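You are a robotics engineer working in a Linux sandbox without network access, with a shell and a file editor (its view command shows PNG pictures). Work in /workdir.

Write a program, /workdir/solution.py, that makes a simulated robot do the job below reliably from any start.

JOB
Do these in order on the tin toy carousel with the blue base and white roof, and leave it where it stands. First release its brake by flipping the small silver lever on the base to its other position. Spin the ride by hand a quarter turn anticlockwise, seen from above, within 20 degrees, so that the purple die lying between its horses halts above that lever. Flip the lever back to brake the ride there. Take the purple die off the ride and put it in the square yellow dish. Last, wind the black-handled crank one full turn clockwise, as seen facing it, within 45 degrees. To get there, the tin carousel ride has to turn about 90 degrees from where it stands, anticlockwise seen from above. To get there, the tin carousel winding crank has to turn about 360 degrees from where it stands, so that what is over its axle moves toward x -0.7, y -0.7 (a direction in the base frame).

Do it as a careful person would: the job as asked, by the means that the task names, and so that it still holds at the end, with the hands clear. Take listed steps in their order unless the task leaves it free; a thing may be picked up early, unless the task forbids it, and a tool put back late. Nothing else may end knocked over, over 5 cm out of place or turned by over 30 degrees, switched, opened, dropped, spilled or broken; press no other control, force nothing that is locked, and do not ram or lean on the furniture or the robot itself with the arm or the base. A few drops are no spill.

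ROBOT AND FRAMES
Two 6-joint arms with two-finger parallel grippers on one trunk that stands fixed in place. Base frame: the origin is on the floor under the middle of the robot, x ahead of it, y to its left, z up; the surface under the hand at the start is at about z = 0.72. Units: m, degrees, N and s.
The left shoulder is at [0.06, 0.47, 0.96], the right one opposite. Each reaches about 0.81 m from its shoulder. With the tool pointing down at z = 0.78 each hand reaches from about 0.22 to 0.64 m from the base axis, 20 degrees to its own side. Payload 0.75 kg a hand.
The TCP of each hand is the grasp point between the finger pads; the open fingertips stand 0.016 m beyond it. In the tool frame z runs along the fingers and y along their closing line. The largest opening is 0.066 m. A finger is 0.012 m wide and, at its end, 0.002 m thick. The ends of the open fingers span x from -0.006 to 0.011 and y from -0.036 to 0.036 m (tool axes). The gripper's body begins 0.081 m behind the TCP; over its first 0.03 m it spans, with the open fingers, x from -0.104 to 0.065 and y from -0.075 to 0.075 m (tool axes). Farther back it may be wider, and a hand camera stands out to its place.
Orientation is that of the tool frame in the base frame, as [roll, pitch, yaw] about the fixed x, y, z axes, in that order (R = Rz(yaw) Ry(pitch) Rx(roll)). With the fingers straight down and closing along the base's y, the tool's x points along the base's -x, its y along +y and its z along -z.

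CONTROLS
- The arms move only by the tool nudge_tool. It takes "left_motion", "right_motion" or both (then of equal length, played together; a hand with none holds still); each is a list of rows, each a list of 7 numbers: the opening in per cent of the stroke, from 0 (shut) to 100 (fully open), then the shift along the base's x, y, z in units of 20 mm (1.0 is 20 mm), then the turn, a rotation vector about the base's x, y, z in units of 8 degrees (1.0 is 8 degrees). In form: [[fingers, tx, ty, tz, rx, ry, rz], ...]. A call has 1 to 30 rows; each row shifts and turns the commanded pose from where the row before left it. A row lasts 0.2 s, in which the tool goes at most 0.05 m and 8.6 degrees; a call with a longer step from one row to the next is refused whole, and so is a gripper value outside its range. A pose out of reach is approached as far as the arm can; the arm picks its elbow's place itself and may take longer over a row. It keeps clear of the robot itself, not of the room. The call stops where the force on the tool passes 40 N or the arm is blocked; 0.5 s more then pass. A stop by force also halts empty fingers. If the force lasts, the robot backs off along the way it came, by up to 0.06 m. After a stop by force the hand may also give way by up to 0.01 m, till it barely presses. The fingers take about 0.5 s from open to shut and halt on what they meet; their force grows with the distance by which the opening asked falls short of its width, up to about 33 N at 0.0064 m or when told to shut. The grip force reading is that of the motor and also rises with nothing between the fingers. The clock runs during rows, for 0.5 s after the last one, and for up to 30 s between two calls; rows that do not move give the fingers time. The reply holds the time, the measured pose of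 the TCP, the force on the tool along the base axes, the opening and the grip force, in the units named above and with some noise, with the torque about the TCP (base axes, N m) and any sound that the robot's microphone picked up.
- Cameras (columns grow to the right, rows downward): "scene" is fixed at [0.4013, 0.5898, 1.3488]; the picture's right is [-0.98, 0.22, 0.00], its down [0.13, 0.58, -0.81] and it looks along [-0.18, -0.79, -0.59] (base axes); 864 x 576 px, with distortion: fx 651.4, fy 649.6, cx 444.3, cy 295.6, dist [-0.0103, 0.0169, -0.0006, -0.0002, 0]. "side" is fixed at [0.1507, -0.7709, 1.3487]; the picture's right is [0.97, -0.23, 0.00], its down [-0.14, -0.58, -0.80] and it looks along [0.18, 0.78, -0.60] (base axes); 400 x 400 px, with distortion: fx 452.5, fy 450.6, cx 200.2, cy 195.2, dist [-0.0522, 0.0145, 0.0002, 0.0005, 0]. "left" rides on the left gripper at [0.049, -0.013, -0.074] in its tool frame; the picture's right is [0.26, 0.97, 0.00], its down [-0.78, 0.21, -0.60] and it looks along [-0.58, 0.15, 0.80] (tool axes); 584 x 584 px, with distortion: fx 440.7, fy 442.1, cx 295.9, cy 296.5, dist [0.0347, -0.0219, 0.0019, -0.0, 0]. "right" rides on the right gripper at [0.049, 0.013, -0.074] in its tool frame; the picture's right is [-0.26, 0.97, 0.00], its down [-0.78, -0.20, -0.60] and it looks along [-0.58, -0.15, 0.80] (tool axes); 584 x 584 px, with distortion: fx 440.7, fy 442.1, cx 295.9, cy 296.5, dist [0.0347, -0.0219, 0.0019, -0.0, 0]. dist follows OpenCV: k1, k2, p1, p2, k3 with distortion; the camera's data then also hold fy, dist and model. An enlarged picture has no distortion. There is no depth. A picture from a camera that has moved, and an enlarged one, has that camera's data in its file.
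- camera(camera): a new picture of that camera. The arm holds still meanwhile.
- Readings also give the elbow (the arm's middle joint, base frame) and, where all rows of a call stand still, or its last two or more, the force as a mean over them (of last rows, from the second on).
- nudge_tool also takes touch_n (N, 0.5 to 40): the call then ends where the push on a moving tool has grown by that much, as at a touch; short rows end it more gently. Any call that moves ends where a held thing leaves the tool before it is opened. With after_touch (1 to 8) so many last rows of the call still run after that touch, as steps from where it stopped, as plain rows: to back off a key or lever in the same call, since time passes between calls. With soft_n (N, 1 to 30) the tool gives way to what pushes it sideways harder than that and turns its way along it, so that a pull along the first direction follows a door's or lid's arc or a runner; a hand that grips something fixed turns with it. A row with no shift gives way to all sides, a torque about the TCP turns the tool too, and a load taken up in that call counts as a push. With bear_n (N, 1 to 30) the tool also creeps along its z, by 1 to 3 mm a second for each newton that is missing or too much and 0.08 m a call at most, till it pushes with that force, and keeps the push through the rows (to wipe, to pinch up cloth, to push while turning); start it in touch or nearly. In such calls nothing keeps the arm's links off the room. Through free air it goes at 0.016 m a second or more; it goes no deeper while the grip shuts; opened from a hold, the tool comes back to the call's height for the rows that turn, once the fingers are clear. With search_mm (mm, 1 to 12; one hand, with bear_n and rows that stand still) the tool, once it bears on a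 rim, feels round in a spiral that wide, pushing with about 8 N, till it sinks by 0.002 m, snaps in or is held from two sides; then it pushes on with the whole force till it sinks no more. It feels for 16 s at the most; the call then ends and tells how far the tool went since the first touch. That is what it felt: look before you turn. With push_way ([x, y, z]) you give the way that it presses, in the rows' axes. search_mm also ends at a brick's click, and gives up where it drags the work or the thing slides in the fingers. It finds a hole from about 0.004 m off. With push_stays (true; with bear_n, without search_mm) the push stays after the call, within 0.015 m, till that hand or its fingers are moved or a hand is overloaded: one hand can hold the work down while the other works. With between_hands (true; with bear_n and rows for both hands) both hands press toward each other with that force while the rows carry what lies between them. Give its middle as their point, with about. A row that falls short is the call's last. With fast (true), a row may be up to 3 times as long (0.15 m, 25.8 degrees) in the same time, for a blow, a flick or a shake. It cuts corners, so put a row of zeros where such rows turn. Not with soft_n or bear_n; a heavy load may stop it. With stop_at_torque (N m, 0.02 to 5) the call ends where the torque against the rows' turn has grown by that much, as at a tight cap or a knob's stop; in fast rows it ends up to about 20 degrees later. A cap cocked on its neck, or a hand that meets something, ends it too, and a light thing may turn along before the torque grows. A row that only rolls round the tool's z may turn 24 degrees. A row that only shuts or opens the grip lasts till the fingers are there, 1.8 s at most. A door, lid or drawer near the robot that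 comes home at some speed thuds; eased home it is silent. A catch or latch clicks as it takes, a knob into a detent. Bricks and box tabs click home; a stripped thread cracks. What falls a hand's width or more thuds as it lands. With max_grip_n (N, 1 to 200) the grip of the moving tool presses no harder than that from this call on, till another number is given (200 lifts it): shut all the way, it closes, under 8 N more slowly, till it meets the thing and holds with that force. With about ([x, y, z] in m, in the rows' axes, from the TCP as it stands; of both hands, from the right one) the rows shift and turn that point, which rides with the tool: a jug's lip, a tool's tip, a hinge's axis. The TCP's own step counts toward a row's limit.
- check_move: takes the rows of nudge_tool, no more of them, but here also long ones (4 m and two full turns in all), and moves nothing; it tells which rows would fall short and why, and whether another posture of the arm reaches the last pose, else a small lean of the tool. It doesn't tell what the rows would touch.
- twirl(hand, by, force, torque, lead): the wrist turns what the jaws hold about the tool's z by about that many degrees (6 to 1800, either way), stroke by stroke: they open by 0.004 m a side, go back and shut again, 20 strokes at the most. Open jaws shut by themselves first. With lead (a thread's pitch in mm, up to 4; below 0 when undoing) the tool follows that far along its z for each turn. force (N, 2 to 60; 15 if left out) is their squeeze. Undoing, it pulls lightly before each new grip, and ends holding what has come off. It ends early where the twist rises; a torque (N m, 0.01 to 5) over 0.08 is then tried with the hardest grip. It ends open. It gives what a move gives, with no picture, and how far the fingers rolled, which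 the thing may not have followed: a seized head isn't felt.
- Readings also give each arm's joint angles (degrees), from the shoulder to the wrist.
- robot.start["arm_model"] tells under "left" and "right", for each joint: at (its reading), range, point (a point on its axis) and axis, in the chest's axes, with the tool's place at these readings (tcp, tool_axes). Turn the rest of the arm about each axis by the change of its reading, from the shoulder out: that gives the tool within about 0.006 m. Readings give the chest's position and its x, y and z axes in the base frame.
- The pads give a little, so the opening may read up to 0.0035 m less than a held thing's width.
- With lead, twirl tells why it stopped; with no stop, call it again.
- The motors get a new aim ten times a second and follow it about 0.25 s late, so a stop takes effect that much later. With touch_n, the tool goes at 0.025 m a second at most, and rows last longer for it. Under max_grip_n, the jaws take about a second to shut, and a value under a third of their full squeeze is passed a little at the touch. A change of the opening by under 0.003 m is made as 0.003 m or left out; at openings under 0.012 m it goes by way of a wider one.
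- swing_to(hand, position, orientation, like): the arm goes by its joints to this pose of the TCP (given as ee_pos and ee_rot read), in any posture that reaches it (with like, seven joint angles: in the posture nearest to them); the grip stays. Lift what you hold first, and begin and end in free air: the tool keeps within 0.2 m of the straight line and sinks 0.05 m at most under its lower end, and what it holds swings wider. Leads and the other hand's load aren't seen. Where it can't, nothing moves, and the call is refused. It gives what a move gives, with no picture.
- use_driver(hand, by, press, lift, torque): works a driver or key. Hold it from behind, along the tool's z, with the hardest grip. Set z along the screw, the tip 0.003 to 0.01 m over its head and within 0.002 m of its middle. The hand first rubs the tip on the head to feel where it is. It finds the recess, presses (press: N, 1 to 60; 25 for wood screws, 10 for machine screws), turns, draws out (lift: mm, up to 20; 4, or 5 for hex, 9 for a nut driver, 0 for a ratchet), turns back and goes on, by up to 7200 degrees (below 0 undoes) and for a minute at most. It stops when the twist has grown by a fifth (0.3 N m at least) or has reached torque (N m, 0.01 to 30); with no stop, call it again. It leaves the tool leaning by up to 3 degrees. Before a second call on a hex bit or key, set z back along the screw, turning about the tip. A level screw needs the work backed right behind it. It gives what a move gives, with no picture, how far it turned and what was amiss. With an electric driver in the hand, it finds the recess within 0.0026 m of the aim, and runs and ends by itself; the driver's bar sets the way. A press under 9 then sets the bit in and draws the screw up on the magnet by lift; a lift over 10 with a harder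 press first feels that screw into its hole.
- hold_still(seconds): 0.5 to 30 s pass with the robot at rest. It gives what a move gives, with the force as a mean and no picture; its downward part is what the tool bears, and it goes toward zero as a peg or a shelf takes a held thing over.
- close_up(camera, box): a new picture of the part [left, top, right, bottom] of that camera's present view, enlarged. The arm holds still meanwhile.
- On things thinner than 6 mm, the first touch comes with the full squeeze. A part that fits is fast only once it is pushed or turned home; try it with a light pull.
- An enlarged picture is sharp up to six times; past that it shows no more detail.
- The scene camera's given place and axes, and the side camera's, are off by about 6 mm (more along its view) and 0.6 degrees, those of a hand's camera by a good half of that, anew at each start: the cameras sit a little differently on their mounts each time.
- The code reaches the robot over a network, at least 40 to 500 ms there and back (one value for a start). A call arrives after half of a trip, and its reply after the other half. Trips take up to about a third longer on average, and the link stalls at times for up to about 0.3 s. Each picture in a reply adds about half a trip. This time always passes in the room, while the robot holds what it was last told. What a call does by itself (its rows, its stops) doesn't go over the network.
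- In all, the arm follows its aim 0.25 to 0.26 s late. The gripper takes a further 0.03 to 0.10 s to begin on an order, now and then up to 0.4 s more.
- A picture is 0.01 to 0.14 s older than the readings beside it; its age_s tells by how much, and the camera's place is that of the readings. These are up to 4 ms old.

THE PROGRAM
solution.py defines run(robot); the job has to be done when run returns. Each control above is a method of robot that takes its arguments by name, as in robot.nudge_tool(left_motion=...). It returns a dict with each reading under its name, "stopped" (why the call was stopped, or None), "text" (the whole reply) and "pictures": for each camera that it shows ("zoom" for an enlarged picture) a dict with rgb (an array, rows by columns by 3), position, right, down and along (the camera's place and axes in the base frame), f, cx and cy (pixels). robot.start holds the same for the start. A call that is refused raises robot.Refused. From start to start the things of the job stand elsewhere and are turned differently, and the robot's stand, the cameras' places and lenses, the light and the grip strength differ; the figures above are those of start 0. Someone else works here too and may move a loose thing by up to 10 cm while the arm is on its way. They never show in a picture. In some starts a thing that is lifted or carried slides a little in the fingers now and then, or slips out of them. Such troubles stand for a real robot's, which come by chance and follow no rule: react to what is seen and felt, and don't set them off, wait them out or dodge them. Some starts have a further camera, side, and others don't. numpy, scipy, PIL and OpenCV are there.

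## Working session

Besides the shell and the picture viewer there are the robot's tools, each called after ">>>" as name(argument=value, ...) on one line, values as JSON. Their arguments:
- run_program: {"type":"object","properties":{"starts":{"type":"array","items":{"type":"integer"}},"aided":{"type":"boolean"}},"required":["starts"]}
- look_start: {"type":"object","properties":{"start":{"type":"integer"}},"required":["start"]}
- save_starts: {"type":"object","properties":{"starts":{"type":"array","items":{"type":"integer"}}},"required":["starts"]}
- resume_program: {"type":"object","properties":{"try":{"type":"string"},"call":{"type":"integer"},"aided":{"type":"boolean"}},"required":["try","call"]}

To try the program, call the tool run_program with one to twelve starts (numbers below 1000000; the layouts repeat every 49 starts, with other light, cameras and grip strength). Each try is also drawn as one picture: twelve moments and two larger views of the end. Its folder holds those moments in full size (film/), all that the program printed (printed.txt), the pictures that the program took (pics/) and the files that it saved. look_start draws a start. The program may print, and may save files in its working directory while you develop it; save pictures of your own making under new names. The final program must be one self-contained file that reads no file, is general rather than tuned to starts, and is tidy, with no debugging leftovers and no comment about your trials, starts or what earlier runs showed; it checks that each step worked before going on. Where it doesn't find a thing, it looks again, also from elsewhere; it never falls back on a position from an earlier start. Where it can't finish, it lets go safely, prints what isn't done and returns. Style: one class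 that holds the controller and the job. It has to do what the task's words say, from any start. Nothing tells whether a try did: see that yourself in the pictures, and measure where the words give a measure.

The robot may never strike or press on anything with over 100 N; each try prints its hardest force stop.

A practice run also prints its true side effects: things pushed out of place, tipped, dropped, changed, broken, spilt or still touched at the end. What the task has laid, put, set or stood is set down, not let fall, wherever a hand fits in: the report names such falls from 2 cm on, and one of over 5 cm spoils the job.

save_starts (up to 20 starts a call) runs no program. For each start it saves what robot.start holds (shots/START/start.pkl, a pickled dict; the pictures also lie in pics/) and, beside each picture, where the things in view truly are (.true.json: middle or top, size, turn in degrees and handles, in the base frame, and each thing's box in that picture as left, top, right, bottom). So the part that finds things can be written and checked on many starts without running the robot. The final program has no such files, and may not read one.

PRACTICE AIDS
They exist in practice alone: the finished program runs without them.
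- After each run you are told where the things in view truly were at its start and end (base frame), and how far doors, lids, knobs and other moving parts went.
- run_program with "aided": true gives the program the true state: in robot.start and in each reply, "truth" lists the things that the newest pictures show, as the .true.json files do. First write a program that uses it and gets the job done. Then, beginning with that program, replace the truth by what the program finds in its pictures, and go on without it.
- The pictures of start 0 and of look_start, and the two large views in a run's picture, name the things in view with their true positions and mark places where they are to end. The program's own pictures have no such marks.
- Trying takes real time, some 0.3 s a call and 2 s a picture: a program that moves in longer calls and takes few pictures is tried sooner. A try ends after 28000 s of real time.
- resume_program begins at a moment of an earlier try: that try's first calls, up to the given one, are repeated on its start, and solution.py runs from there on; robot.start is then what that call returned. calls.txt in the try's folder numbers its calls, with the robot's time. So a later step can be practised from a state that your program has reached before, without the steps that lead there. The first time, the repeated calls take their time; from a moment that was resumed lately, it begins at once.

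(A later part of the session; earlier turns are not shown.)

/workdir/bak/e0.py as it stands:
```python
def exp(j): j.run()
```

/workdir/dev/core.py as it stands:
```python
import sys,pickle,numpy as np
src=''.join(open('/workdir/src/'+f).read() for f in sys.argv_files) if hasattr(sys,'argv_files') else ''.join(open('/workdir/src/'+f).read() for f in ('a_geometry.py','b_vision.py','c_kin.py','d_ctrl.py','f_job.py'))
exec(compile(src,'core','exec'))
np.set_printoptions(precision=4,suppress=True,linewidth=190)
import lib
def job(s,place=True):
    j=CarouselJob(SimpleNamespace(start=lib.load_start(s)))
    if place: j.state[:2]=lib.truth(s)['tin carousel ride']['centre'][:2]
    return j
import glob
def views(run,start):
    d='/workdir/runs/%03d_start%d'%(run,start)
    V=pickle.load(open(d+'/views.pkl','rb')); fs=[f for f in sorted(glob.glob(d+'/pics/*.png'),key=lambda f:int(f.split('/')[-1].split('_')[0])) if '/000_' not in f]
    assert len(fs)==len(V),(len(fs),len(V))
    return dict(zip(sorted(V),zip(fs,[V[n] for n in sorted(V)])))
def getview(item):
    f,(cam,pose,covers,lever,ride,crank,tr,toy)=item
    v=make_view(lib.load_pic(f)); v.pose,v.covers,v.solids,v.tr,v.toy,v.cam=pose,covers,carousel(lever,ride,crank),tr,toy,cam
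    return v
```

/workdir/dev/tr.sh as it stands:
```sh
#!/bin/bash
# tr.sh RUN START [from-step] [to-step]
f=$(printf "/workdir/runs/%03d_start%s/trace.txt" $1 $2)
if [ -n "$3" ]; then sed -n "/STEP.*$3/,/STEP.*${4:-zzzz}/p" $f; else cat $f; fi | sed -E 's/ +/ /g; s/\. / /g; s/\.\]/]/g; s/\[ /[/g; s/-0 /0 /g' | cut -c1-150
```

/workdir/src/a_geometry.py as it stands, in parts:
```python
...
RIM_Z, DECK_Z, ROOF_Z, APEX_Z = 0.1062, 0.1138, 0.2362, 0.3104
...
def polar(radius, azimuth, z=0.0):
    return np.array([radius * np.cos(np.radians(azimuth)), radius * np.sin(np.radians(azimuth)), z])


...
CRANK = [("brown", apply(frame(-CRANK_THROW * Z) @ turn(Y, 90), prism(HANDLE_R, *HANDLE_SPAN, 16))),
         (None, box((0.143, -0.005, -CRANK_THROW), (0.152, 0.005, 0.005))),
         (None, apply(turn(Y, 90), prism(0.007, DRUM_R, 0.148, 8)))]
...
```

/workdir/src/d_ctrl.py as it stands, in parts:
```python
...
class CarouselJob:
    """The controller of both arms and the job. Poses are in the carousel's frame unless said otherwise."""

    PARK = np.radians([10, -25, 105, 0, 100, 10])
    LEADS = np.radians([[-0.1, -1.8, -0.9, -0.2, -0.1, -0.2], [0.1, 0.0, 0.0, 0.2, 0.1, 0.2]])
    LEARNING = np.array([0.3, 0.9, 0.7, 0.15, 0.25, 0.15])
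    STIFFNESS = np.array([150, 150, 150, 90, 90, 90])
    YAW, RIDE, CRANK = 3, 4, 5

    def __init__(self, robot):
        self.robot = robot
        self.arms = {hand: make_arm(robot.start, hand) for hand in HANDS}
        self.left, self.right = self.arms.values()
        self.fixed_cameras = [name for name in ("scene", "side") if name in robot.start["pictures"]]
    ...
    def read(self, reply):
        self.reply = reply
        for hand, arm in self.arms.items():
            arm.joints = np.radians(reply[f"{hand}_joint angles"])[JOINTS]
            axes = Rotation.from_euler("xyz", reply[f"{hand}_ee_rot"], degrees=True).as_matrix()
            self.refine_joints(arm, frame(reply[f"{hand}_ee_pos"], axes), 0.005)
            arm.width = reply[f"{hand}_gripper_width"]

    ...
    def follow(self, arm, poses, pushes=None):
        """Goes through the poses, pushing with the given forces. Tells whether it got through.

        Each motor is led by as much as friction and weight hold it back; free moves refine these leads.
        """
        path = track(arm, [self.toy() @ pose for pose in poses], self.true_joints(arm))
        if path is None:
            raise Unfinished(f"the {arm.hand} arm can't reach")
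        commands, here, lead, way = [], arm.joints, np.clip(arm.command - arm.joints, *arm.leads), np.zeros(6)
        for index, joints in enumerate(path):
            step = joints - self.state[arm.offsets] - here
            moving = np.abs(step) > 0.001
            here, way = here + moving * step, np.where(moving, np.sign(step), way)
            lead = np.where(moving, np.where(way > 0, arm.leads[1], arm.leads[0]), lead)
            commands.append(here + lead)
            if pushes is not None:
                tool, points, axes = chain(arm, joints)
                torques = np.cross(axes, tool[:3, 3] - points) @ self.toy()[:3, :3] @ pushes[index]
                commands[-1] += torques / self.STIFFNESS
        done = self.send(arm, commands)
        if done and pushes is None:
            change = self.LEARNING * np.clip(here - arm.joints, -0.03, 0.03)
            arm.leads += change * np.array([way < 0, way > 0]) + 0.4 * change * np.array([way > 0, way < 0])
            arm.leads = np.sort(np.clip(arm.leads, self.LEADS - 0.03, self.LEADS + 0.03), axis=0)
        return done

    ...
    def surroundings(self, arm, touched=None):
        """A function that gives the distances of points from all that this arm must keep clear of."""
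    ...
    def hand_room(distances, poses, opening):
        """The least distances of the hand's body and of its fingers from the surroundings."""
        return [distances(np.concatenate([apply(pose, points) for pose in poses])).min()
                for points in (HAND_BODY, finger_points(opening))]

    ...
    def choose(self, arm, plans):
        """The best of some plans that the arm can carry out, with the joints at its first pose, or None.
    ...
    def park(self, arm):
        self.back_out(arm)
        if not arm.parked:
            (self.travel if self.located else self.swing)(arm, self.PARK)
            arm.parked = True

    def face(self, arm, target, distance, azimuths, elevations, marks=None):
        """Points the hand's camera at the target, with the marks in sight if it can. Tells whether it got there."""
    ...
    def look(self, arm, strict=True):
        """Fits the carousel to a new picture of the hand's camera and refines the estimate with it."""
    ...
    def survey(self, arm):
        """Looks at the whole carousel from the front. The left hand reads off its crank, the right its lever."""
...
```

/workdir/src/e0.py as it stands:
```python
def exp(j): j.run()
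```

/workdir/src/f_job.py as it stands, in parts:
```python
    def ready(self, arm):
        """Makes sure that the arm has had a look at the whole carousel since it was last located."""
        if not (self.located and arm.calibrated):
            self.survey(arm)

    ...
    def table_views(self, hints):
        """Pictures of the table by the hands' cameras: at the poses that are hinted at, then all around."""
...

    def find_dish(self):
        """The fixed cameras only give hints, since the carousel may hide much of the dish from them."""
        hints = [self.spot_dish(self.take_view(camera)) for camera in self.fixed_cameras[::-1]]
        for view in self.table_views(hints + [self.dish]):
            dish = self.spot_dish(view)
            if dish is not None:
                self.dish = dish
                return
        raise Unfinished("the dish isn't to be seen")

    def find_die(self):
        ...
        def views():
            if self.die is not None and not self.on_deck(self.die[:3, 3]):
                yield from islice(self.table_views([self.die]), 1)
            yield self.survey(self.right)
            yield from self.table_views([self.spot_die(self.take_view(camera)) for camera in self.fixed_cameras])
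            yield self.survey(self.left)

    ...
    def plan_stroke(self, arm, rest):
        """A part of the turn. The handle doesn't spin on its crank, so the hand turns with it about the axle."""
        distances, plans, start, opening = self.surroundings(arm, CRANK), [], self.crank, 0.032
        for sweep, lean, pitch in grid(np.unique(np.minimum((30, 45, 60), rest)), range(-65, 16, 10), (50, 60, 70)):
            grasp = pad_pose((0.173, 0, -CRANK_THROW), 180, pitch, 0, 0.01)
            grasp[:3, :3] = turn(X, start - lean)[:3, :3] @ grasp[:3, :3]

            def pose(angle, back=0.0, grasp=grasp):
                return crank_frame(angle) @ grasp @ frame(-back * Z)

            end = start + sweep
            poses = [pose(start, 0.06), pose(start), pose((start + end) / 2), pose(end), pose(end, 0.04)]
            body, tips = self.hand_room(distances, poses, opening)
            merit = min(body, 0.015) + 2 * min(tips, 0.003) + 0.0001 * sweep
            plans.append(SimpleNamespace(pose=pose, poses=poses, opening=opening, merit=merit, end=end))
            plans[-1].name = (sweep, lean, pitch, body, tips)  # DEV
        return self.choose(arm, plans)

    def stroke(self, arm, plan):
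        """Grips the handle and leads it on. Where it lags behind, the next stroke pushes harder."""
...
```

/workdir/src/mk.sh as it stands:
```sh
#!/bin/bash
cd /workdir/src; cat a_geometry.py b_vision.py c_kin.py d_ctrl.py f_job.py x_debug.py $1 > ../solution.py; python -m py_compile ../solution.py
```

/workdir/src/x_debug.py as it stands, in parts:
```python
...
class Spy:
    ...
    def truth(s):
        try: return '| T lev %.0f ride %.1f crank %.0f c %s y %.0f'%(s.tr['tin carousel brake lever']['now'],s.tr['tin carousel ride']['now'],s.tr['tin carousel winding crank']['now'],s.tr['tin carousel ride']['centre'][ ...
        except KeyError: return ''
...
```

```bash
cd /workdir/dev; cat > t72.py <<'E'
from core import *
import collections
D=collections.defaultdict(list)
for s in range(49):
    T=lib.truth(s); c=np.array(T['tin carousel ride']['centre'])
    for n,t in T.items():
        if 'carousel' in n: continue
        p=np.array(t.get('centre',t.get('top')))
        D[n].append((s,*(p[:2]-c[:2]),p[2]-0.72,*(t.get('size') or [0,0,0])))
for n,v in D.items():
    v=np.array(v); r=np.hypot(v[:,1],v[:,2])
    print('%-28s n%2d dx %.2f..%.2f dy %.2f..%.2f z %.3f size %s rmin %.2f'%(n,len(v),v[:,1].min(),v[:,1].max(),v[:,2].min(),v[:,2].max(),v[:,3].max(),v[:,4:].max(0),r.min()))
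E
python t72.py; cat ../src/e20.py ../src/e21.py | head -80
```

```text
game die                     n49 dx -0.02..0.02 dy 0.02..0.10 z 0.123 size [0.018 0.018 0.018] rmin 0.03
finished badge dish          n49 dx -0.21..0.03 dy -0.40..-0.26 z 0.012 size [0.12  0.12  0.025] rmin 0.30
toy van                      n 1 dx 0.26..0.26 dy -0.18..-0.18 z 0.119 size [0.039 0.098 0.038] rmin 0.32
def exp(j):
    rng=np.random.default_rng(int(1e4*abs(j.robot.start['right_ee_pos'][0]+j.robot.start['left_ee_pos'][1]+j.robot.start['left_force'][0])))
    j.wind_crank=lambda: True
    j.fixed_cameras=['scene']; done=set()
    def once(k):
        if k in done: return False
        done.add(k); say('INJECT',j.robot.n,k); return True
    fd,pd,fl,rd=j.find_dish,j.pick_die,j.flip_lever,j.read
    def find_dish():
        fd()
        if once('dish'): j.dish=frame(polar(0.07,rng.uniform(0,360)))@j.dish
    def pick_die():
        if once('die'): j.die=turn(Z,rng.choice([-12,12]))@frame(-0.025*X)@j.die
        return pd()
    def flip(goal):
        if goal<0 and once('toy'): j.state[:2]+=polar(0.06,rng.uniform(100,260))[:2]
        fl(goal)
    count=[int(rng.integers(3,8))]
    def read(reply):
        rd(reply)
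        for a in j.arms.values():
            if j.holds_die(a):
                count[0]-=1
                if count[0]<=0 and once('slip'):
                    j.robot.nudge_tool(**{a.hand+'_motion':[[55,0,0,0,0,0,0]]*3+[[0,0,0,0,0,0,0]]*3}); rd(j.robot.log[-1][2]); say('  dropped at',pad_point(j.tool(a),0.005))
    j.find_dish,j.pick_die,j.flip_lever,j.read=find_dish,pick_die,flip,read
    j.run()
def exp(j):
    def flip_lever(goal):
        self=j
        arm, way = self.right, np.sign(goal)
        distances, plans = self.surroundings(arm, LEVER), []
        for heading, pitch in grid(range(35, 70, 5), range(23, 42, 3)):
            plan = self.lever_plan(goal, heading, pitch)
            body, tips = self.hand_room(distances, plan.poses, plan.opening)
            slant = -plan.poses[2][:3, 2] @ lever_frame(-LEVER_SWING)[:3, 2]
            plan.merit = min(body, 0.016) + min(tips, 0.008) - 0.025 * slant
            plan.name = (heading, pitch, body, tips)  # DEV
            plans.append(plan)
        plan = self.choose(arm, plans)
        self.begin(arm, plan)
        self.look(arm)
        arm.way_out = plan.poses[1::-1]
        self.glide(arm, plan.poses[1], 0.003)
        self.look(arm, strict=False)
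        self.glide(arm, plan.poses[2], spacing=0.006)
        drag=np.zeros(3)
        for push in range(2, 32, 2):
            angle = np.degrees(np.arcsin(np.clip((self.tool(arm) - plan.pose(0))[2, 3] / 0.025, -1, 1)))
            if angle * way > 15 or "click" in self.reply.get("heard", ""):
                break
            angle = np.clip(angle + 10 * way, -20, 20)
            normal = way * lever_frame(min(angle * way, 0) * way)[:3, 2]
            slid=min(0.005, 0.0007 * push)
            target=plan.pose(angle, slid=slid)
            extra=-0.4*push*Y*(goal>0)*(j.variant in (5,6))
            self.follow(arm, [target], [push * normal+drag+extra])
            err=(target-self.tool(arm))[:3,3]
            if goal>0: drag=np.clip(drag+(500 if j.variant<6 else 900)*err*(1,1,0),-10,0)
        self.lever = goal
        arm.way_out = [plan.pose(goal, 0.007, 0, 0.008), plan.pose(goal, 0.007, 0.04, 0.008), plan.poses[0]]
        self.back_out(arm)
        self.doubt(0.003, 1.5)
    j.flip_lever=flip_lever
    j.inspect()
    for j.variant in (4,5,6):
        say('VARIANT',j.variant)
        j.set_lever(25); j.set_lever(-25)
```

```bash
cd /workdir/src; cp *.py ../bak/; python - <<'E'
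s=open('f_job.py').read()
old=s[s.index('    def find_dish(self):'):s.index('    def find_dish(self):')+len('    def find_dish(self):')]
new='''    def ride_views(self):
        """Pictures of the gaps between the horses: the one at the front, then those at the sides."""
        yield self.survey(self.right)
        for arm, azimuth in ((self.right, 270), (self.left, 90)):
            self.ready(arm)
            self.park(arm.other)
            if self.face(arm, polar(0.05, azimuth, DECK_Z), 0.28, azimuth + np.array([-15, 0, 15]), (28, 36)):
                yield self.look(arm, strict=False)

    def find_dish(self):'''
s=s.replace(old,new)
old='''            yield self.survey(self.right)
            yield from self.table_views([self.spot_die'''
new='''            yield from self.ride_views()
            yield from self.table_views([self.spot_die'''
assert old in s
s=s.replace(old,new)

old='''        distances, plans, start, opening = self.surroundings(arm, CRANK), [], self.crank, 0.032
'''
new='''        distances, plans, start = self.surroundings(arm, CRANK), [], self.crank
'''
assert old in s
s=s.replace(old,new)
old=s[s.index('            body, tips = self.hand_room(distances, poses, opening)\n'):s.index('        return self.choose(arm, plans)\n\n    def stroke')]
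new='''            for opening in (0.032, 0.04):
                body, tips = self.hand_room(distances, poses, opening)
                merit = min(body, 0.015) + 2 * min(tips, 0.003) + 0.0001 * sweep + 0.25 * opening
                plans.append(SimpleNamespace(pose=pose, poses=poses, opening=opening, merit=merit, end=end))
                plans[-1].name = (sweep, lean, pitch, body, tips, opening)  # DEV
'''
s=s.replace(old,new)
open('f_job.py','w').write(s)

s=open('d_ctrl.py').read()
old='''    LEARNING = np.array('''
new='''    LEAD_SPREAD = np.radians([[0.3, 1.2, 0.4, 0.6, 0.6, 0.6], [0.3, 0.4, 0.5, 0.6, 0.6, 0.6]])
    LEARNING = np.array('''
s=s.replace(old,new)
old='''        Each motor is led by as much as friction and weight hold it back; free moves refine these leads.
        """
'''
new='''        Each motor is led by as much as friction and weight hold it back. Free moves refine these leads;
        each longer move first trims them, since a touch on the way inflates them.
        """
        if len(poses) > 1:
            arm.leads = np.clip(arm.leads, self.LEADS - self.LEAD_SPREAD, self.LEADS + self.LEAD_SPREAD)
'''
assert old in s
s=s.replace(old,new)
open('d_ctrl.py','w').write(s)
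E
./mk.sh e0.py; cd ../dev; ./tr.sh 42 39 crank | head -70
```

```text
STEP 140 winding the crank
 plan r 36 0.0s [] merit 20.0 score 18.3 q [66 23 118 -102 34 -138]
 grip 141 r F [3 -13 4] w 0.0 g 23
 look 146 r m 0.99 h 136 jump [-0.5 0.3 -1.3] 0.2 ride 89.9 crank 0 yaw -0.7 | T lev 0 ride 89.7 crank 0 c [0.523, 0.001] y 0
 glide 146 150 r err [-3.8 -3.6 -15.4] F [-1 4 -27] w 0.0 g 22 | T lev 0 ride 89.7 crank 0 c [0.524, 0.001] y 0
SETBACK 150 <run_path>.Unfinished: the right hand is held back
STEP 152 winding the crank
 grip 153 r F [5 11 -9] w 66.0 g 0
 plan r 27 0.0s [] merit 86.1 score 85.2 q [75 7 140 -142 40 -100]
 look 155 r m 0.92 h 308 jump [-2.8 -3 0.8] 0.3 ride 89.9 crank 0 yaw -0.9 | T lev 0 ride 89.7 crank 0 c [0.526, 0.002] y 0
 parts lever -25 [1.86 0.86] ride 0.58/0.34 [8.7 0 -5 -0.9]
 look 156 r m 0.91 h 302 jump [0 -0.1 0.2] 0.1 ride 89.9 crank 0 yaw -0.9 | T lev 0 ride 89.7 crank 0 c [0.526, 0.002] y 0
 grip 160 l F [6 -2 -2] w 65.7 g 0
 plan l 23 0.0s [] merit 100.8 score 98.1 q [79 0 139 -81 33 121]
 look 163 l m 0.76 h 288 jump [-2.4 1.4 -0.2] 0.2 ride 89.9 crank 0 yaw -1.1 | T lev 0 ride 89.7 crank 0 c [0.526, 0.002] y 0
 parts Crank 0.33/-0.01 ride 0.58/0.43 [8.5 0 -5 -2.2]
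 look 164 l m 0.76 h 291 jump [-0.5 0.3 0 ] 0.2 ride 89.9 crank 0 yaw -1.0 | T lev 0 ride 89.7 crank 0 c [0.526, 0.002] y 0
 plan r 36 0.0s [] merit 20.8 score 18.6 q [67 24 117 -101 34 41]
 grip 165 r F [3 0 -6] w 0.0 g 26
 look 168 r m 0.82 h 161 jump [0 -0.9 -1.4] 0.3 ride 90.0 crank 0 yaw -1.0 | T lev 0 ride 89.7 crank 0 c [0.526, 0.002] y 0
 glide 168 170 r err [-1.3 2 1.6] F [-5 -11 6] w 0.0 g 26 | T lev 0 ride 89.7 crank 0 c [0.526, 0.002] y 0
 look 171 r m 0.73 h 136 jump [0.6 -0.2 -0.3] 0.2 ride 90.1 crank 0 yaw -1.0 | T lev 0 ride 89.7 crank 0 c [0.526, 0.002] y 0
 glide 171 172 r err [1.4 -1.2 0 ] F [1 4 5] w 0.0 g 25 | T lev 0 ride 89.7 crank 0 c [0.526, 0.002] y 0
 push 173 r 6 err [2 -1 1] F [-2 -10 16] w 0.0 g 26 | T lev 0 ride 89.7 crank 0 c [0.526, 0.002] y 0
 push 174 r 10 err [2 -1 1] F [-6 -11 20] w 0.0 g 25 | T lev 0 ride 89.7 crank 0 c [0.526, 0.002] y 0
 push 175 r 14 err [2 -2 1] F [-1 -7 24] w 0.0 g 26 | T lev 0 ride 89.7 crank 0 c [0.526, 0.002] y 0
 push 176 r 17 err [2 -2 1] F [-1 -8 28] w 0.0 g 26 | T lev 0 ride 89.7 crank 0 c [0.526, 0.002] y 0
 plan l 81 0.4s [30 15 70 0.0137 0.0014] merit 19.5 score 15.3 q [53 28 110 -37 28 -145]
 grip 177 l F [-1 -2 5] w 31.7 g 0
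 glide 183 184 l err [-1.8 1.6 -1.4] F [-7 8 7] w 31.7 g 0 | T lev 0 ride 89.7 crank 0 c [0.526, 0.002] y 0
 look 185 l m 1.00 h 69 jump [3.2 2.3 -0.6] 0.2 ride 90.0 crank -1 yaw -0.8 | T lev 0 ride 89.7 crank 0 c [0.526, 0.002] y 0
 glide 185 186 l err [-1.1 0.9 -0.8] F [-8 9 8] w 31.7 g 0 | T lev 0 ride 89.7 crank 0 c [0.526, 0.002] y 0
 grip 187 l F [-12 10 10] w 20.6 g 33
 push 188 l 0 err [-2 -1 -2] F [-6 8 6] w 20.4 g 33 | T lev 0 ride 89.7 crank 24 c [0.526, 0.002] y 0
 crank 25 [5.1] hold [-3 -7 30]
 grip 189 l F [-6 13 8] w 32.4 g 0
 plan l 81 0.4s [30 -45 70 0.0192 0.0021] merit 22.6 score 20.7 q [19 42 98 -119 -59 -60]
 glide 192 193 l err [2.1 1.3 1 ] F [-10 6 6] w 32.4 g 0 | T lev 0 ride 89.7 crank 24 c [0.526, 0.002] y 0
 look 194 l m 0.55 h 64 jump [2.7 0.2 -2.3] 0.2 ride 90.0 crank 28 yaw -0.5 | T lev 0 ride 89.7 crank 24 c [0.526, 0.002] y 0
 glide 194 195 l err [1.3 0.3 -0.5] F [-10 7 8] w 32.4 g 0 | T lev 0 ride 89.7 crank 24 c [0.526, 0.002] y 0
 grip 196 l F [-8 7 6] w 20.7 g 33
 push 197 l 0 err [0 -1 -2] F [10 -6 -8] w 20.7 g 33 | T lev 0 ride 89.5 crank 48 c [0.526, 0.003] y 0
 crank 52 [2.5] hold [-1 -5 28]
 grip 198 l F [11 -6 -9] w 31.7 g 0
 plan l 81 0.5s [30 -45 70 0.0284 0.0113] merit 24.2 score 23.5 q [18 41 97 -121 -60 -59]
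 glide 201 202 l err [-0.9 0.1 1.2] F [-12 6 6] w 31.7 g 0 | T lev 0 ride 89.5 crank 48 c [0.526, 0.003] y 0
 look 203 l m 0.55 h 60 jump [0.7 -1.1 0 ] 0.1 ride 90.0 crank 54 yaw -0.5 | T lev 0 ride 89.5 crank 48 c [0.526, 0.003] y 0
 glide 203 204 l err [0.3 -0.3 -1 ] F [-10 7 8] w 31.7 g 0 | T lev 0 ride 89.5 crank 48 c [0.526, 0.003] y 0
 grip 205 l F [-10 8 6] w 20.0 g 33
 push 206 l 0 err [0 -1 -5] F [19 -13 -18] w 19.4 g 33 | T lev 0 ride 89.2 crank 70 c [0.525, 0.003] y 1
 crank 74 [7.7] hold [-2 -6 30]
 grip 207 l F [11 -8 -10] w 32.4 g 0
 plan l 81 0.2s [45 -55 70 0.0222 0.0224] merit 26.1 score 25.2 q [14 46 92 -118 -71 -59]
 glide 210 211 l err [-0.3 0.4 -0.7] F [-11 5 8] w 32.4 g 0 | T lev 0 ride 89.2 crank 70 c [0.525, 0.003] y 1
 look 212 l m 0.32 h 40 jump [0.5 -0.2 0 ] 0.0 ride 90.0 crank 74 yaw -0.5 | T lev 0 ride 89.2 crank 70 c [0.525, 0.003] y 1
 glide 212 213 l err [-0.4 0.4 -1.1] F [-9 4 8] w 32.4 g 0 | T lev 0 ride 89.2 crank 70 c [0.525, 0.003] y 1
 grip 214 l F [-14 7 6] w 18.4 g 33
 push 215 l 0 err [2 1 -4] F [19 -11 -14] w 18.1 g 33 | T lev 0 ride 89.1 crank 110 c [0.525, 0.003] y 1
 crank 112 [7.5] hold [-1 -6 30]
 grip 216 l F [12 -8 -8] w 32.2 g 0
 plan l 81 0.3s [45 -65 60 0.0223 0.0374] merit 26.1 score 24.8 q [11 46 100 -104 -73 -67]
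 glide 219 220 l err [0.2 1.1 0.5] F [-11 5 7] w 32.2 g 0 | T lev 0 ride 89.1 crank 110 c [0.525, 0.003] y 1
 look 221 l m 0.32 h 54 jump [0.2 -0.3 0.2] 0.0 ride 90.0 crank 112 yaw -0.5 | T lev 0 ride 89.1 crank 110 c [0.525, 0.003] y 1
 glide 221 222 l err [-0.3 -0.4 0.4] F [-12 5 9] w 32.2 g 0 | T lev 0 ride 89.1 crank 110 c [0.525, 0.003] y 1
 grip 223 l F [-12 5 8] w 19.0 g 33
 push 224 l 0 err [4 2 -3] F [16 -6 -14] w 18.1 g 32 | T lev 0 ride 89.1 crank 148 c [0.525, 0.003] y 1
 crank 147 [9.8] hold [-1 -6 30]
 grip 225 l F [10 -4 -10] w 32.2 g 0
 plan l 81 0.2s [45 -55 70 0.034 0.036] merit 26.1 score 25.4 q [16 40 95 -118 -71 -56]
 glide 228 229 l err [0.3 -0.1 -1.6] F [2 0 5] w 32.2 g 0 | T lev 0 ride 89.1 crank 148 c [0.525, 0.003] y 1
```

```bash
cd /workdir/src; python - <<'E'
s=open('f_job.py').read()
old=s[s.index('            for opening in (0.032, 0.04):\n'):s.index('        return self.choose(arm, plans)\n\n    def stroke')]
new='''            body, tips = self.hand_room(distances, poses, 0.032)
            opening = 0.032 + 2 * np.clip(tips - 0.006, 0, 0.004)
            merit = min(body, 0.015) + 2 * min(tips, 0.003) + 0.0001 * sweep
            plans.append(SimpleNamespace(pose=pose, poses=poses, opening=opening, merit=merit, end=end))
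            plans[-1].name = (sweep, lean, pitch, body, tips)  # DEV
'''
s=s.replace(old,new)
open('f_job.py','w').write(s)
E
./mk.sh e0.py
```

```text
(no output)
```

>>> run_program(starts=[39,41,46,47,48,510], aided=true)

```text
start 39: the program ran to its end; ended at 476 s after 286 calls; force stops 0; side effects: none; picture: runs/047_start39/film.png
truly, at the start (base frame, m): tin carousel brake lever middle [0.38, 0.001, 0.763], turned to -0.0 degrees (shut 0.0, open 50.0); tin carousel ride middle [0.52, 0.0, 0.95], turned to 0.0 degrees (shut 0.0, open 360.0); game die middle [0.538, 0.042, 0.843], turned -18.0 degrees; finished badge dish middle [0.356, -0.307, 0.732], turned 64.0 degrees; tin carousel winding crank middle [0.404, 0.116, 0.744], turned to -0.0 degrees (shut 0.0, open 360.0); tin carousel middle [0.52, 0.0, 0.773], turned -135.0 degrees
truly, at the end (base frame, m): tin carousel brake lever middle [0.379, 0.001, 0.763], turned to -0.0 degrees (shut 0.0, open 50.0); tin carousel ride middle [0.519, 0.001, 0.95], turned to 84.4 degrees (shut 0.0, open 360.0); game die middle [0.373, -0.301, 0.733], turned 70.0 degrees; finished badge dish middle [0.359, -0.305, 0.732], turned 64.0 degrees; tin carousel winding crank middle [0.4, 0.115, 0.744], turned to 357.6 degrees (shut 0.0, open 360.0); toy truck middle [0.33, -0.56, 0.733], turned -140.0 degrees; toy robot middle [0.36, -0.72, 0.786], turned -90.0 degrees
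truly, parts that move: tin carousel brake lever turns from 0 (shut) to 50 (open) degrees: -0 at the start, -0 to 50 on the way, -0 at the end; tin carousel ride turns from 0 (shut) to 360 (open) degrees: 0 at the start, -1.9 to 87.6 on the way, 84.4 at the end; tin carousel winding crank turns from 0 (shut) to 360 (open) degrees: -0 at the start, -0 to 357.6 on the way, 357.6 at the end
The job is done.
cpu 64

start 41: the program ran to its end; ended at 508 s after 275 calls; force stops 0; side effects: none; picture: runs/047_start41/film.png
truly, at the start (base frame, m): tin carousel brake lever middle [0.43, -0.049, 0.763], turned to -0.0 degrees (shut 0.0, open 50.0); tin carousel ride middle [0.57, -0.05, 0.95], turned to 0.0 degrees (shut 0.0, open 360.0); game die middle [0.586, -0.014, 0.843], turned -5.0 degrees; finished badge dish middle [0.399, -0.342, 0.732], turned -83.0 degrees; tin carousel winding crank middle [0.454, 0.066, 0.744], turned to -0.0 degrees (shut 0.0, open 360.0); tin carousel middle [0.57, -0.05, 0.773], turned -135.0 degrees
truly, at the end (base frame, m): tin carousel brake lever middle [0.429, -0.05, 0.763], turned to -0.0 degrees (shut 0.0, open 50.0); tin carousel ride middle [0.569, -0.051, 0.95], turned to 89.6 degrees (shut 0.0, open 360.0); game die middle [0.393, -0.332, 0.733], turned 69.0 degrees; finished badge dish middle [0.399, -0.342, 0.732], turned -83.0 degrees; tin carousel winding crank middle [0.451, 0.063, 0.744], turned to 356.9 degrees (shut 0.0, open 360.0); toy truck middle [0.38, -0.61, 0.733], turned -140.0 degrees
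truly, parts that move: tin carousel brake lever turns from 0 (shut) to 50 (open) degrees: -0 at the start, -0 to 50 on the way, -0 at the end; tin carousel ride turns from 0 (shut) to 360 (open) degrees: 0 at the start, -1.7 to 89.8 on the way, 89.6 at the end; tin carousel winding crank turns from 0 (shut) to 360 (open) degrees: -0 at the start, -1.2 to 356.9 on the way, 356.9 at the end
The job is done.
cpu 58

start 46: the program ran to its end; ended at 471 s after 266 calls; force stops 0; side effects: none; picture: runs/047_start46/film.png
truly, at the start (base frame, m): tin carousel brake lever middle [0.43, -0.049, 0.763], turned to -0.0 degrees (shut 0.0, open 50.0); tin carousel ride middle [0.57, -0.05, 0.95], turned to 0.0 degrees (shut 0.0, open 360.0); game die middle [0.57, 0.004, 0.843], turned -46.0 degrees; finished badge dish middle [0.508, -0.449, 0.732], turned -121.0 degrees; tin carousel winding crank middle [0.454, 0.066, 0.744], turned to -0.0 degrees (shut 0.0, open 360.0); tin carousel middle [0.57, -0.05, 0.773], turned -135.0 degrees
truly, at the end (base frame, m): tin carousel brake lever middle [0.429, -0.05, 0.763], turned to -0.0 degrees (shut 0.0, open 50.0); tin carousel ride middle [0.569, -0.05, 0.95], turned to 90.3 degrees (shut 0.0, open 360.0); game die middle [0.498, -0.44, 0.733], turned 18.0 degrees; finished badge dish middle [0.509, -0.449, 0.732], turned -121.0 degrees; tin carousel winding crank middle [0.452, 0.064, 0.744], turned to 358.1 degrees (shut 0.0, open 360.0); toy truck middle [0.38, -0.61, 0.733], turned -140.0 degrees
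truly, parts that move: tin carousel brake lever turns from 0 (shut) to 50 (open) degrees: -0 at the start, -0 to 50 on the way, -0 at the end; tin carousel ride turns from 0 (shut) to 360 (open) degrees: 0 at the start, -2 to 90.4 on the way, 90.3 at the end; tin carousel winding crank turns from 0 (shut) to 360 (open) degrees: -0 at the start, -0 to 358.1 on the way, 358.1 at the end
The job is done.
cpu 59

start 47: the program ran to its end; ended at 496 s after 268 calls; force stops 0; side effects: none; picture: runs/047_start47/film.png
truly, at the start (base frame, m): tin carousel brake lever middle [0.43, 0.001, 0.763], turned to -0.0 degrees (shut 0.0, open 50.0); tin carousel ride middle [0.57, 0.0, 0.95], turned to 0.0 degrees (shut 0.0, open 360.0); game die middle [0.564, 0.067, 0.843], turned -125.0 degrees; finished badge dish middle [0.461, -0.404, 0.732], turned -71.0 degrees; tin carousel winding crank middle [0.454, 0.116, 0.744], turned to -0.0 degrees (shut 0.0, open 360.0); tin carousel middle [0.57, 0.0, 0.773], turned -135.0 degrees
truly, at the end (base frame, m): tin carousel brake lever middle [0.429, 0.001, 0.763], turned to -0.0 degrees (shut 0.0, open 50.0); tin carousel ride middle [0.569, 0.001, 0.95], turned to 87.8 degrees (shut 0.0, open 360.0); game die middle [0.454, -0.397, 0.733], turned -17.0 degrees; finished badge dish middle [0.461, -0.405, 0.732], turned -71.0 degrees; tin carousel winding crank middle [0.451, 0.114, 0.744], turned to 355.4 degrees (shut 0.0, open 360.0); toy truck middle [0.38, -0.56, 0.733], turned -140.0 degrees
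truly, parts that move: tin carousel brake lever turns from 0 (shut) to 50 (open) degrees: -0 at the start, -0 to 50 on the way, -0 at the end; tin carousel ride turns from 0 (shut) to 360 (open) degrees: 0 at the start, -1.6 to 88.6 on the way, 87.8 at the end; tin carousel winding crank turns from 0 (shut) to 360 (open) degrees: -0 at the start, -0 to 355.4 on the way, 355.4 at the end
The job is done.
cpu 55

start 48: the program ran to its end; ended at 546 s after 276 calls; force stops 0; side effects: none; picture: runs/047_start48/film.png
truly, at the start (base frame, m): tin carousel brake lever middle [0.38, -0.049, 0.763], turned to -0.0 degrees (shut 0.0, open 50.0); tin carousel ride middle [0.52, -0.05, 0.95], turned to -0.0 degrees (shut 0.0, open 360.0); game die middle [0.518, -0.003, 0.843], turned 127.0 degrees; finished badge dish middle [0.363, -0.35, 0.732], turned 27.0 degrees; tin carousel winding crank middle [0.404, 0.066, 0.744], turned to 0.0 degrees (shut 0.0, open 360.0); tin carousel middle [0.52, -0.05, 0.773], turned -135.0 degrees
truly, at the end (base frame, m): tin carousel brake lever middle [0.381, -0.047, 0.763], turned to -0.0 degrees (shut 0.0, open 50.0); tin carousel ride middle [0.521, -0.049, 0.95], turned to 86.2 degrees (shut 0.0, open 360.0); game die middle [0.354, -0.345, 0.733], turned 173.0 degrees; finished badge dish middle [0.363, -0.35, 0.732], turned 27.0 degrees; tin carousel winding crank middle [0.404, 0.066, 0.744], turned to 357.7 degrees (shut 0.0, open 360.0); toy truck middle [0.33, -0.61, 0.733], turned -140.0 degrees
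truly, parts that move: tin carousel brake lever turns from 0 (shut) to 50 (open) degrees: -0 at the start, -0 to 50 on the way, -0 at the end; tin carousel ride turns from 0 (shut) to 360 (open) degrees: -0 at the start, -0.6 to 86.2 on the way, 86.2 at the end; tin carousel winding crank turns from 0 (shut) to 360 (open) degrees: 0 at the start, 0 to 357.7 on the way, 357.7 at the end
The job is done.
cpu 57

start 510: the program ran to its end; ended at 439 s after 257 calls; force stops 0; side effects: none; picture: runs/047_start510/film.png
truly, at the start (base frame, m): tin carousel brake lever middle [0.43, 0.001, 0.763], turned to -0.0 degrees (shut 0.0, open 50.0); tin carousel ride middle [0.57, 0.0, 0.95], turned to 0.0 degrees (shut 0.0, open 360.0); game die middle [0.581, 0.043, 0.843], turned 89.0 degrees; finished badge dish middle [0.397, -0.352, 0.732], turned 38.0 degrees; tin carousel winding crank middle [0.454, 0.116, 0.744], turned to -0.0 degrees (shut 0.0, open 360.0); tin carousel middle [0.57, 0.0, 0.773], turned -135.0 degrees
truly, at the end (base frame, m): tin carousel brake lever middle [0.429, 0.0, 0.763], turned to -0.0 degrees (shut 0.0, open 50.0); tin carousel ride middle [0.569, 0.001, 0.95], turned to 89.0 degrees (shut 0.0, open 360.0); game die middle [0.392, -0.348, 0.733], turned 161.0 degrees; finished badge dish middle [0.398, -0.352, 0.732], turned 38.0 degrees; tin carousel winding crank middle [0.45, 0.113, 0.744], turned to 355.2 degrees (shut 0.0, open 360.0); toy truck middle [0.38, -0.56, 0.733], turned -140.0 degrees
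truly, parts that move: tin carousel brake lever turns from 0 (shut) to 50 (open) degrees: -0 at the start, -0 to 50 on the way, -0 at the end; tin carousel ride turns from 0 (shut) to 360 (open) degrees: 0 at the start, -2.3 to 89.4 on the way, 89 at the end; tin carousel winding crank turns from 0 (shut) to 360 (open) degrees: -0 at the start, -0 to 355.2 on the way, 355.2 at the end
The job is done.
cpu 54
```

```bash
cd /workdir/dev; ./tr.sh 47 39 "putting" "checking" | cut -c1-140; echo ======; ./tr.sh 47 48 "putting" "checking" | cut -c1-140
```

```text
STEP 89 putting the die in the dish
 dish none 90
 overlap 91 True 437/504
 dish 91 [-153.8 -312 0 ] T [-164 -307 12]
 plan r 99 0.0s [] merit 110.0 score 108.2 q [-14 21 105 30 91 -31]
 overlap 94 True 519/539
 dish 94 [-156.7 -299.8 0 ] T [-164 -307 12]
 plan r 30 0.0s [] merit 92.6 score 90.8 q [93 29 106 -79 79 -10]
 look 97 r m 0.89 h 289 jump [-0.2 0.6 -0.2] 0.2 ride 87.2 crank 0 yaw -0.6 | T lev 0 ride 87.4 crank 0 c [0.52, 0.0] y 0
 parts lever -25 [1.9 0.74] ride 0.59/0.36 [9.3 0 -5.3 -0.7]
 look 98 r m 0.91 h 295 jump [-0.5 0.6 -0.2] 0.3 ride 87.2 crank 0 yaw -0.7 | T lev 0 ride 87.4 crank 0 c [0.52, 0.0] y 0
 die 98 [-41.2 18.6 122.8] yaw 48 sc 0.61 T [-41 20 123] yaw 70
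 die 99 [-41.9 19.6 122.8] yaw 69 sc 0.73 T [-41 20 123] yaw 70
 dish none 98
 plan r 26 0.0s [9.1847 19 4 2 10.5629 -3.3849] merit -37.0 score -39.3 q [74 38 90 -89 60 -57]
 plan l 26 0.0s [9.1847 19 4 2 10.5629 -3.3849] merit -37.0 score -39.3 q [75 44 78 -77 75 -61]
 grip 102 r F [3 -1 -10] w 26.7 g 0
 REFUSED swing_to it found no way there; nothing moved
 REFUSED swing_to it found no way there; nothing moved
 look 109 r m 0.83 h 178 jump [1 0 -0.6] 0.3 ride 87.3 crank 0 yaw -0.6 | T lev 0 ride 87.4 crank 0 c [0.52, 0.0] y 0
 die 109 [-41.7 20.3 122.8] yaw 72 sc 0.86 T [-41 20 123] yaw 70
 glide 109 111 r err [0.6 0.6 -1.3] F [1 -4 -6] w 26.7 g 0 | T lev 0 ride 87.4 crank 0 c [0.52, 0.0] y 0
 look 112 r m 0.63 h 112 jump [-0.3 -0.2 -0.1] 0.2 ride 87.3 crank 0 yaw -0.6 | T lev 0 ride 87.4 crank 0 c [0.52, 0.0] y 0
 die 112 [-41.3 20.5 122.8] yaw 72 sc 0.86 T [-41 20 123] yaw 70
 glide 112 114 r err [0.7 -0.2 -1.1] F [-2 -2 -6] w 26.7 g 0 | T lev 0 ride 87.4 crank 0 c [0.52, 0.0] y 0
 look 115 r m 0.67 h 80 jump [0.4 -0.8 -0.5] 0.1 ride 87.7 crank 0 yaw -0.6 | T lev 0 ride 87.4 crank 0 c [0.52, 0.0] y 0
 die 115 [-41.5 19.9 122.8] yaw 67 sc 0.76 T [-41 20 123] yaw 70
 glide 115 117 r err [-0.3 -0.3 -2.1] F [0 -2 -8] w 26.7 g 0 | T lev 0 ride 85.0 crank 0 c [0.52, 0.0] y 0
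 grip 118 r F [3 10 -3] w 16.9 g 33
 glide 118 119 r err [0.2 -0.6 0.3] F [8 20 -11] w 16.9 g 33 | T lev 0 ride 84.8 crank 0 c [0.52, 0.0] y 0
 carry 0 [-20 70 0 17.5 2 ] hold [7 18 -9]
 overlap 123 True 249/305
 grip 126 r F [3 4 5] w 32.8 g 0
 plan r 98 0.0s [] merit 76.7 score 74.9 q [59 6 113 -14 74 54]
 die 131 [-139.1 -305 12 ] yaw 76 sc 0.89 T [-147 -301 13] yaw 71
 die 132 [-139.5 -304.5 12 ] yaw 70 sc 0.96 T [-147 -301 13] yaw 71
 overlap 131 True 443/470
 dish 131 [-155.1 -308.6 0 ] T [-161 -305 12]
STEP 132 checking the ride
======
STEP 93 putting the die in the dish
 overlap 94 False 313/470
 dish none 94
 overlap 95 True 369/403
 dish 95 [-162.9 -303.5 0 ] T [-158 -301 12]
 plan r 100 0.0s [] merit 110.0 score 108.0 q [-19 22 103 27 94 -34]
 overlap 98 True 503/524
 dish 98 [-155 -304.9 0 ] T [-158 -301 12]
 plan r 30 0.0s [] merit 93.0 score 91.0 q [92 22 119 -80 77 -4]
 look 101 r m 0.89 h 287 jump [-0.4 0.6 -0.5] 0.2 ride 84.9 crank -1 yaw -0.2 | T lev 0 ride 84.5 crank 0 c [0.521, -0.049] y 0
 parts lever -25 [1.86 0.55] ride 0.62/0.39 [9.3 0 -5.3 -0.2]
 look 102 r m 0.89 h 285 jump [0 0 0] 0.0 ride 84.9 crank -1 yaw -0.2 | T lev 0 ride 84.5 crank 0 c [0.521, -0.049] y 0
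 die 102 [-47 1.5 122.8] yaw 27 sc 0.68 T [-47 3 123] yaw 32
 die 103 [-47.5 2.1 122.8] yaw 30 sc 0.72 T [-47 3 123] yaw 32
 dish none 102
 plan r 94 0.0s [-5.0871 19 5 3 12.77 3.3819] merit -3.9 score -6.2 q [75 38 89 -80 71 -57]
 plan l 94 0.0s [-8.0871 19 8 3.5 13.047 2.1903] merit -4.0 score -6.4 q [74 41 84 -87 60 -60]
 grip 106 r F [-1 2 -9] w 29.1 g 0
 look 111 r m 0.85 h 164 jump [-0.6 1 -1 ] 0.1 ride 85.2 crank -1 yaw -0.2 | T lev 0 ride 84.5 crank 0 c [0.521, -0.049] y 0
 die 111 [-46.3 2.3 122.8] yaw 32 sc 0.93 T [-47 3 123] yaw 32
 glide 111 114 r err [-0.3 1.6 -0.2] F [-7 -18 6] w 29.1 g 0 | T lev 0 ride 84.5 crank 0 c [0.521, -0.049] y 0
 look 115 r m 0.52 h 97 jump [-0.2 0 -0.7] 0.1 ride 85.3 crank -1 yaw -0.2 | T lev 0 ride 84.5 crank 0 c [0.521, -0.049] y 0
 die 115 [-46.9 2.6 122.8] yaw 31 sc 0.81 T [-47 3 123] yaw 32
 glide 115 116 r err [-0.3 0.1 -0.9] F [-8 -16 6] w 29.1 g 0 | T lev 0 ride 84.5 crank 0 c [0.521, -0.049] y 0
 look 117 r m 0.73 h 98 jump [-0.1 0.2 -0.5] 0.1 ride 85.4 crank -1 yaw -0.2 | T lev 0 ride 84.5 crank 0 c [0.521, -0.049] y 0
 die 117 [-46.9 2.9 122.8] yaw 32 sc 0.86 T [-47 3 123] yaw 32
 glide 117 119 r err [0.9 1.5 -0.5] F [-7 -16 6] w 29.1 g 0 | T lev 0 ride 84.5 crank 0 c [0.521, -0.049] y 0
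 grip 120 r F [-3 -3 4] w 24.0 g 23
 glide 120 122 r err [0.2 -1.5 -3.2] F [8 15 -10] w 24.0 g 23 | T lev 0 ride 86.0 crank 0 c [0.521, -0.049] y 0
 carry -1 [-40 55 0 17.5 1 ] hold [7 18 -7]
 overlap 126 True 199/222
 grip 129 r F [-1 -3 0] w 39.9 g 0
 plan r 100 0.0s [] merit 76.7 score 75.9 q [57 16 105 -34 89 -51]
 die 132 [-164.8 -298.4 12 ] yaw 82 sc 0.88 T [-167 -296 13] yaw 83
 die 133 [-165.4 -297.4 12 ] yaw 83 sc 0.70 T [-167 -296 13] yaw 83
 overlap 132 True 419/432
 dish 132 [-156.8 -301.5 0 ] T [-158 -301 12]
STEP 133 checking the ride
```

```bash
cd /workdir/dev; for s in 39 41 46 47 48 510; do echo == $s; ./tr.sh 47 $s | grep -E "parts|STOPPED|REFUSED|SETBACK" | cut -c1-100 | head -12; done; ls ../runs/047_start510/ | head -30 | tr '\n' ' '
```

```text
== 39
 parts Crank 0.37/-0.00 ride 0.57/0.43 [6.2 -2.8 -3 0 ]
 parts lever -25 [1.87 0.55] ride 0.61/0.41 [10 -2.3 -3 0 ]
 parts lever 25 [-0.11 1.4 ] ride 0.56/0.39 [9.8 -2.4 -3 0 ]
 parts lever 25 [-0.1 1.42] ride 0.58/0.37 [9.2 0 -5.3 -0.7]
 parts lever -25 [1.92 0.69] ride 0.59/0.38 [9.3 0 -5.2 -0.9]
 parts lever -25 [1.9 0.74] ride 0.59/0.36 [9.3 0 -5.3 -0.7]
 REFUSED swing_to it found no way there; nothing moved
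 REFUSED swing_to it found no way there; nothing moved
 parts lever -25 [1.9 0.53] ride 0.59/0.36 [8.9 0 -5.4 -0.4]
 parts Crank 0.39/-0.00 ride 0.58/0.44 [8.2 0 -5.1 -1.9]
 parts lever -25 [1.72 1.63] ride 0.59/0.37 [8.1 0 -5.1 -1.4]
== 41
 parts Crank 0.68/0.01 ride 0.55/0.40 [12.5 -3 -2.9 0 ]
 parts lever -25 [1.82 0.81] ride 0.60/0.42 [9.3 -2.4 -3 0 ]
 parts lever 25 [-0.08 1.32] ride 0.57/0.39 [10 -2.3 -3 0 ]
 parts lever 25 [-0.07 1.3 ] ride 0.60/0.38 [8.8 0 -5.3 -1.2]
 parts lever 25 [-0.08 1.31] ride 0.59/0.38 [9.3 0 -5 -1.6]
 parts lever -25 [1.83 0.75] ride 0.61/0.39 [9.4 0 -5 -1.8]
 parts lever -25 [1.83 0.75] ride 0.59/0.38 [9.4 0 -5 -1.6]
 parts lever -25 [1.84 0.72] ride 0.65/0.42 [9.3 0 -4.8 -1.8]
 parts Crank 0.71/-0.00 ride 0.50/0.35 [9.8 0 -4.9 -1.3]
 parts lever -25 [1.81 0.85] ride 0.58/0.37 [9.3 0 -4.9 -1.5]
== 46
 parts Crank 0.77/0.00 ride 0.65/0.50 [8.6 -2.2 -3 0 ]
 parts lever -25 [1.89 0.93] ride 0.61/0.40 [9.3 -2.1 -3 0 ]
 parts lever 25 [-0.08 1.38] ride 0.62/0.43 [9.8 -2.2 -3 0 ]
 parts lever 25 [-0.09 1.37] ride 0.74/0.41 [8.2 0 -4.6 -1.1]
 parts lever 25 [-0.07 1.4 ] ride 0.77/0.42 [8.7 0 -4.6 -1.1]
 parts lever -25 [1.66 1.33] ride 0.60/0.37 [8.8 0 -4.6 -1.1]
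 parts lever -25 [1.63 1.36] ride 0.60/0.37 [8.6 0 -4.6 -0.9]
 parts lever -25 [1.67 1.23] ride 0.76/0.41 [8.8 0 -4.6 -0.8]
 parts Crank 0.77/0.01 ride 0.67/0.53 [8.8 0 -4.7 -1.5]
 parts lever -25 [1.8 0.7] ride 0.61/0.37 [8.9 0 -4.9 -2.4]
== 47
 parts Crank 0.76/0.01 ride 0.66/0.52 [9 -2.5 -3 0 ]
 parts lever -25 [1.88 1.04] ride 0.63/0.39 [7.8 -0.9 -3 0 ]
 parts lever 25 [-0.09 1.37] ride 0.60/0.39 [11.2 -2.4 -3 0 ]
 parts lever 25 [-0.07 1.34] ride 0.61/0.40 [8.9 0 -5.1 -1.9]
 parts lever -25 [1.86 0.75] ride 0.61/0.39 [9.1 0 -5.1 -1.6]
 parts lever -25 [1.83 0.75] ride 0.61/0.38 [9 0 -5.2 -1.5]
 parts lever -25 [1.83 0.72] ride 0.60/0.38 [9.1 0 -5.1 -1.5]
 parts Crank 0.69/-0.00 ride 0.55/0.38 [8.8 0 -5 -2.1]
 parts lever -25 [1.7 1.66] ride 0.60/0.42 [7.9 0 -4.8 -2 ]
== 48
 parts Crank 0.76/0.00 ride 0.64/0.49 [10.2 -2.4 -3 0 ]
 parts lever -25 [1.84 0.57] ride 0.63/0.43 [11.8 -2.1 -3 0 ]
 parts lever 25 [-0.08 1.35] ride 0.60/0.42 [12.3 -2.3 -2.9 0 ]
 parts lever 25 [-0.06 1.37] ride 0.63/0.39 [9.1 0 -5.4 -0.3]
 parts lever -25 [1.87 0.58] ride 0.62/0.40 [9.3 0 -5.2 -0.3]
 parts lever -25 [1.86 0.55] ride 0.62/0.39 [9.3 0 -5.3 -0.2]
 parts lever -25 [1.86 0.52] ride 0.63/0.41 [9.5 0 -5.3 -0.6]
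 parts Crank 0.75/0.00 ride 0.66/0.51 [8.4 0 -4.8 -1.8]
 parts lever -25 [1.81 0.6 ] ride 0.60/0.38 [9.5 0 -5.1 -0.3]
== 510
 parts Crank 0.73/0.01 ride 0.41/0.32 [7.7 0 -0.9 0 ]
 parts lever -25 [1.81 0.93] ride 0.57/0.37 [8 -2 -2.8 0 ]
 parts lever 25 [-0.06 1.4 ] ride 0.47/0.35 [9.3 -2.5 -2.2 0 ]
 parts lever 25 [-0.05 1.34] ride 0.58/0.37 [8 0 -4.8 -1.1]
 parts lever -25 [1.45 1.19] ride 0.58/0.37 [8.2 0 -4.7 -1.1]
 parts lever -25 [1.46 1.26] ride 0.59/0.38 [8.1 0 -4.7 -1.2]
 parts lever -25 [1.51 1.21] ride 0.75/0.34 [8.3 0 -4.7 -0.9]
 parts Crank 0.60/0.01 ride 0.28/0.21 [9.4 0 -4.7 2.3]
 parts lever -25 [1.56 0.56] ride 0.48/0.35 [8.6 0 -5.2 -1.1]
calls.txt film film.png log.pkl pics printed.txt solution.py trace.txt v003.jpg v006.jpg v007.jpg v012.jpg v013.jpg v017.jpg v019.jpg v029.jpg v031.jpg v048.jpg v049.jpg v063.jpg v064.jpg v068.jpg v070.jpg v080.jpg v081.jpg v082.jpg v083.jpg v086.jpg v089.jpg v090.jpg 
```

```bash
cd /workdir; grep -h -H "parts Crank" runs/0[2-4]*/trace.txt | sed -E 's#runs/([0-9]+)_start([0-9]+)/trace.txt: *parts Crank ([0-9.]+).*#\3 \1 \2#' | sort -n | awk 'NR<=25{printf "%s | ",$0} END{print NR}'; cd dev; cat > t73.py <<'E'
from core import *
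ims=[]
for run,s in ((47,39),(47,41),(47,510)):
    V=views(run,s); n=[k for k in sorted(V) if V[k][1][0]=='left'][0]; v=getview(V[n])
    ims.append(np.vstack([v.rgb[:,:,::-1],cv2.cvtColor(np.uint8(255*v.maps['brown']),cv2.COLOR_GRAY2BGR)]))
cv2.imwrite('o.png',np.hstack(ims))
E
python t73.py
```

```text
0.17 038 233 | 0.33 042 39 | 0.37 042 39 | 0.37 047 39 | 0.39 047 39 | 0.40 026 37 | 0.40 042 39 | 0.43 029 105 | 0.58 026 37 | 0.58 027 37 | 0.59 022 5 | 0.60 029 109 | 0.60 031 152 | 0.60 031 167 | 0.60 031 184 | 0.60 047 510 | 0.63 026 30 | 0.63 038 201 | 0.64 026 19 | 0.64 026 37 | 0.64 028 54 | 0.64 031 164 | 0.64 031 164 | 0.64 038 201 | 0.64 038 201 | 157
```

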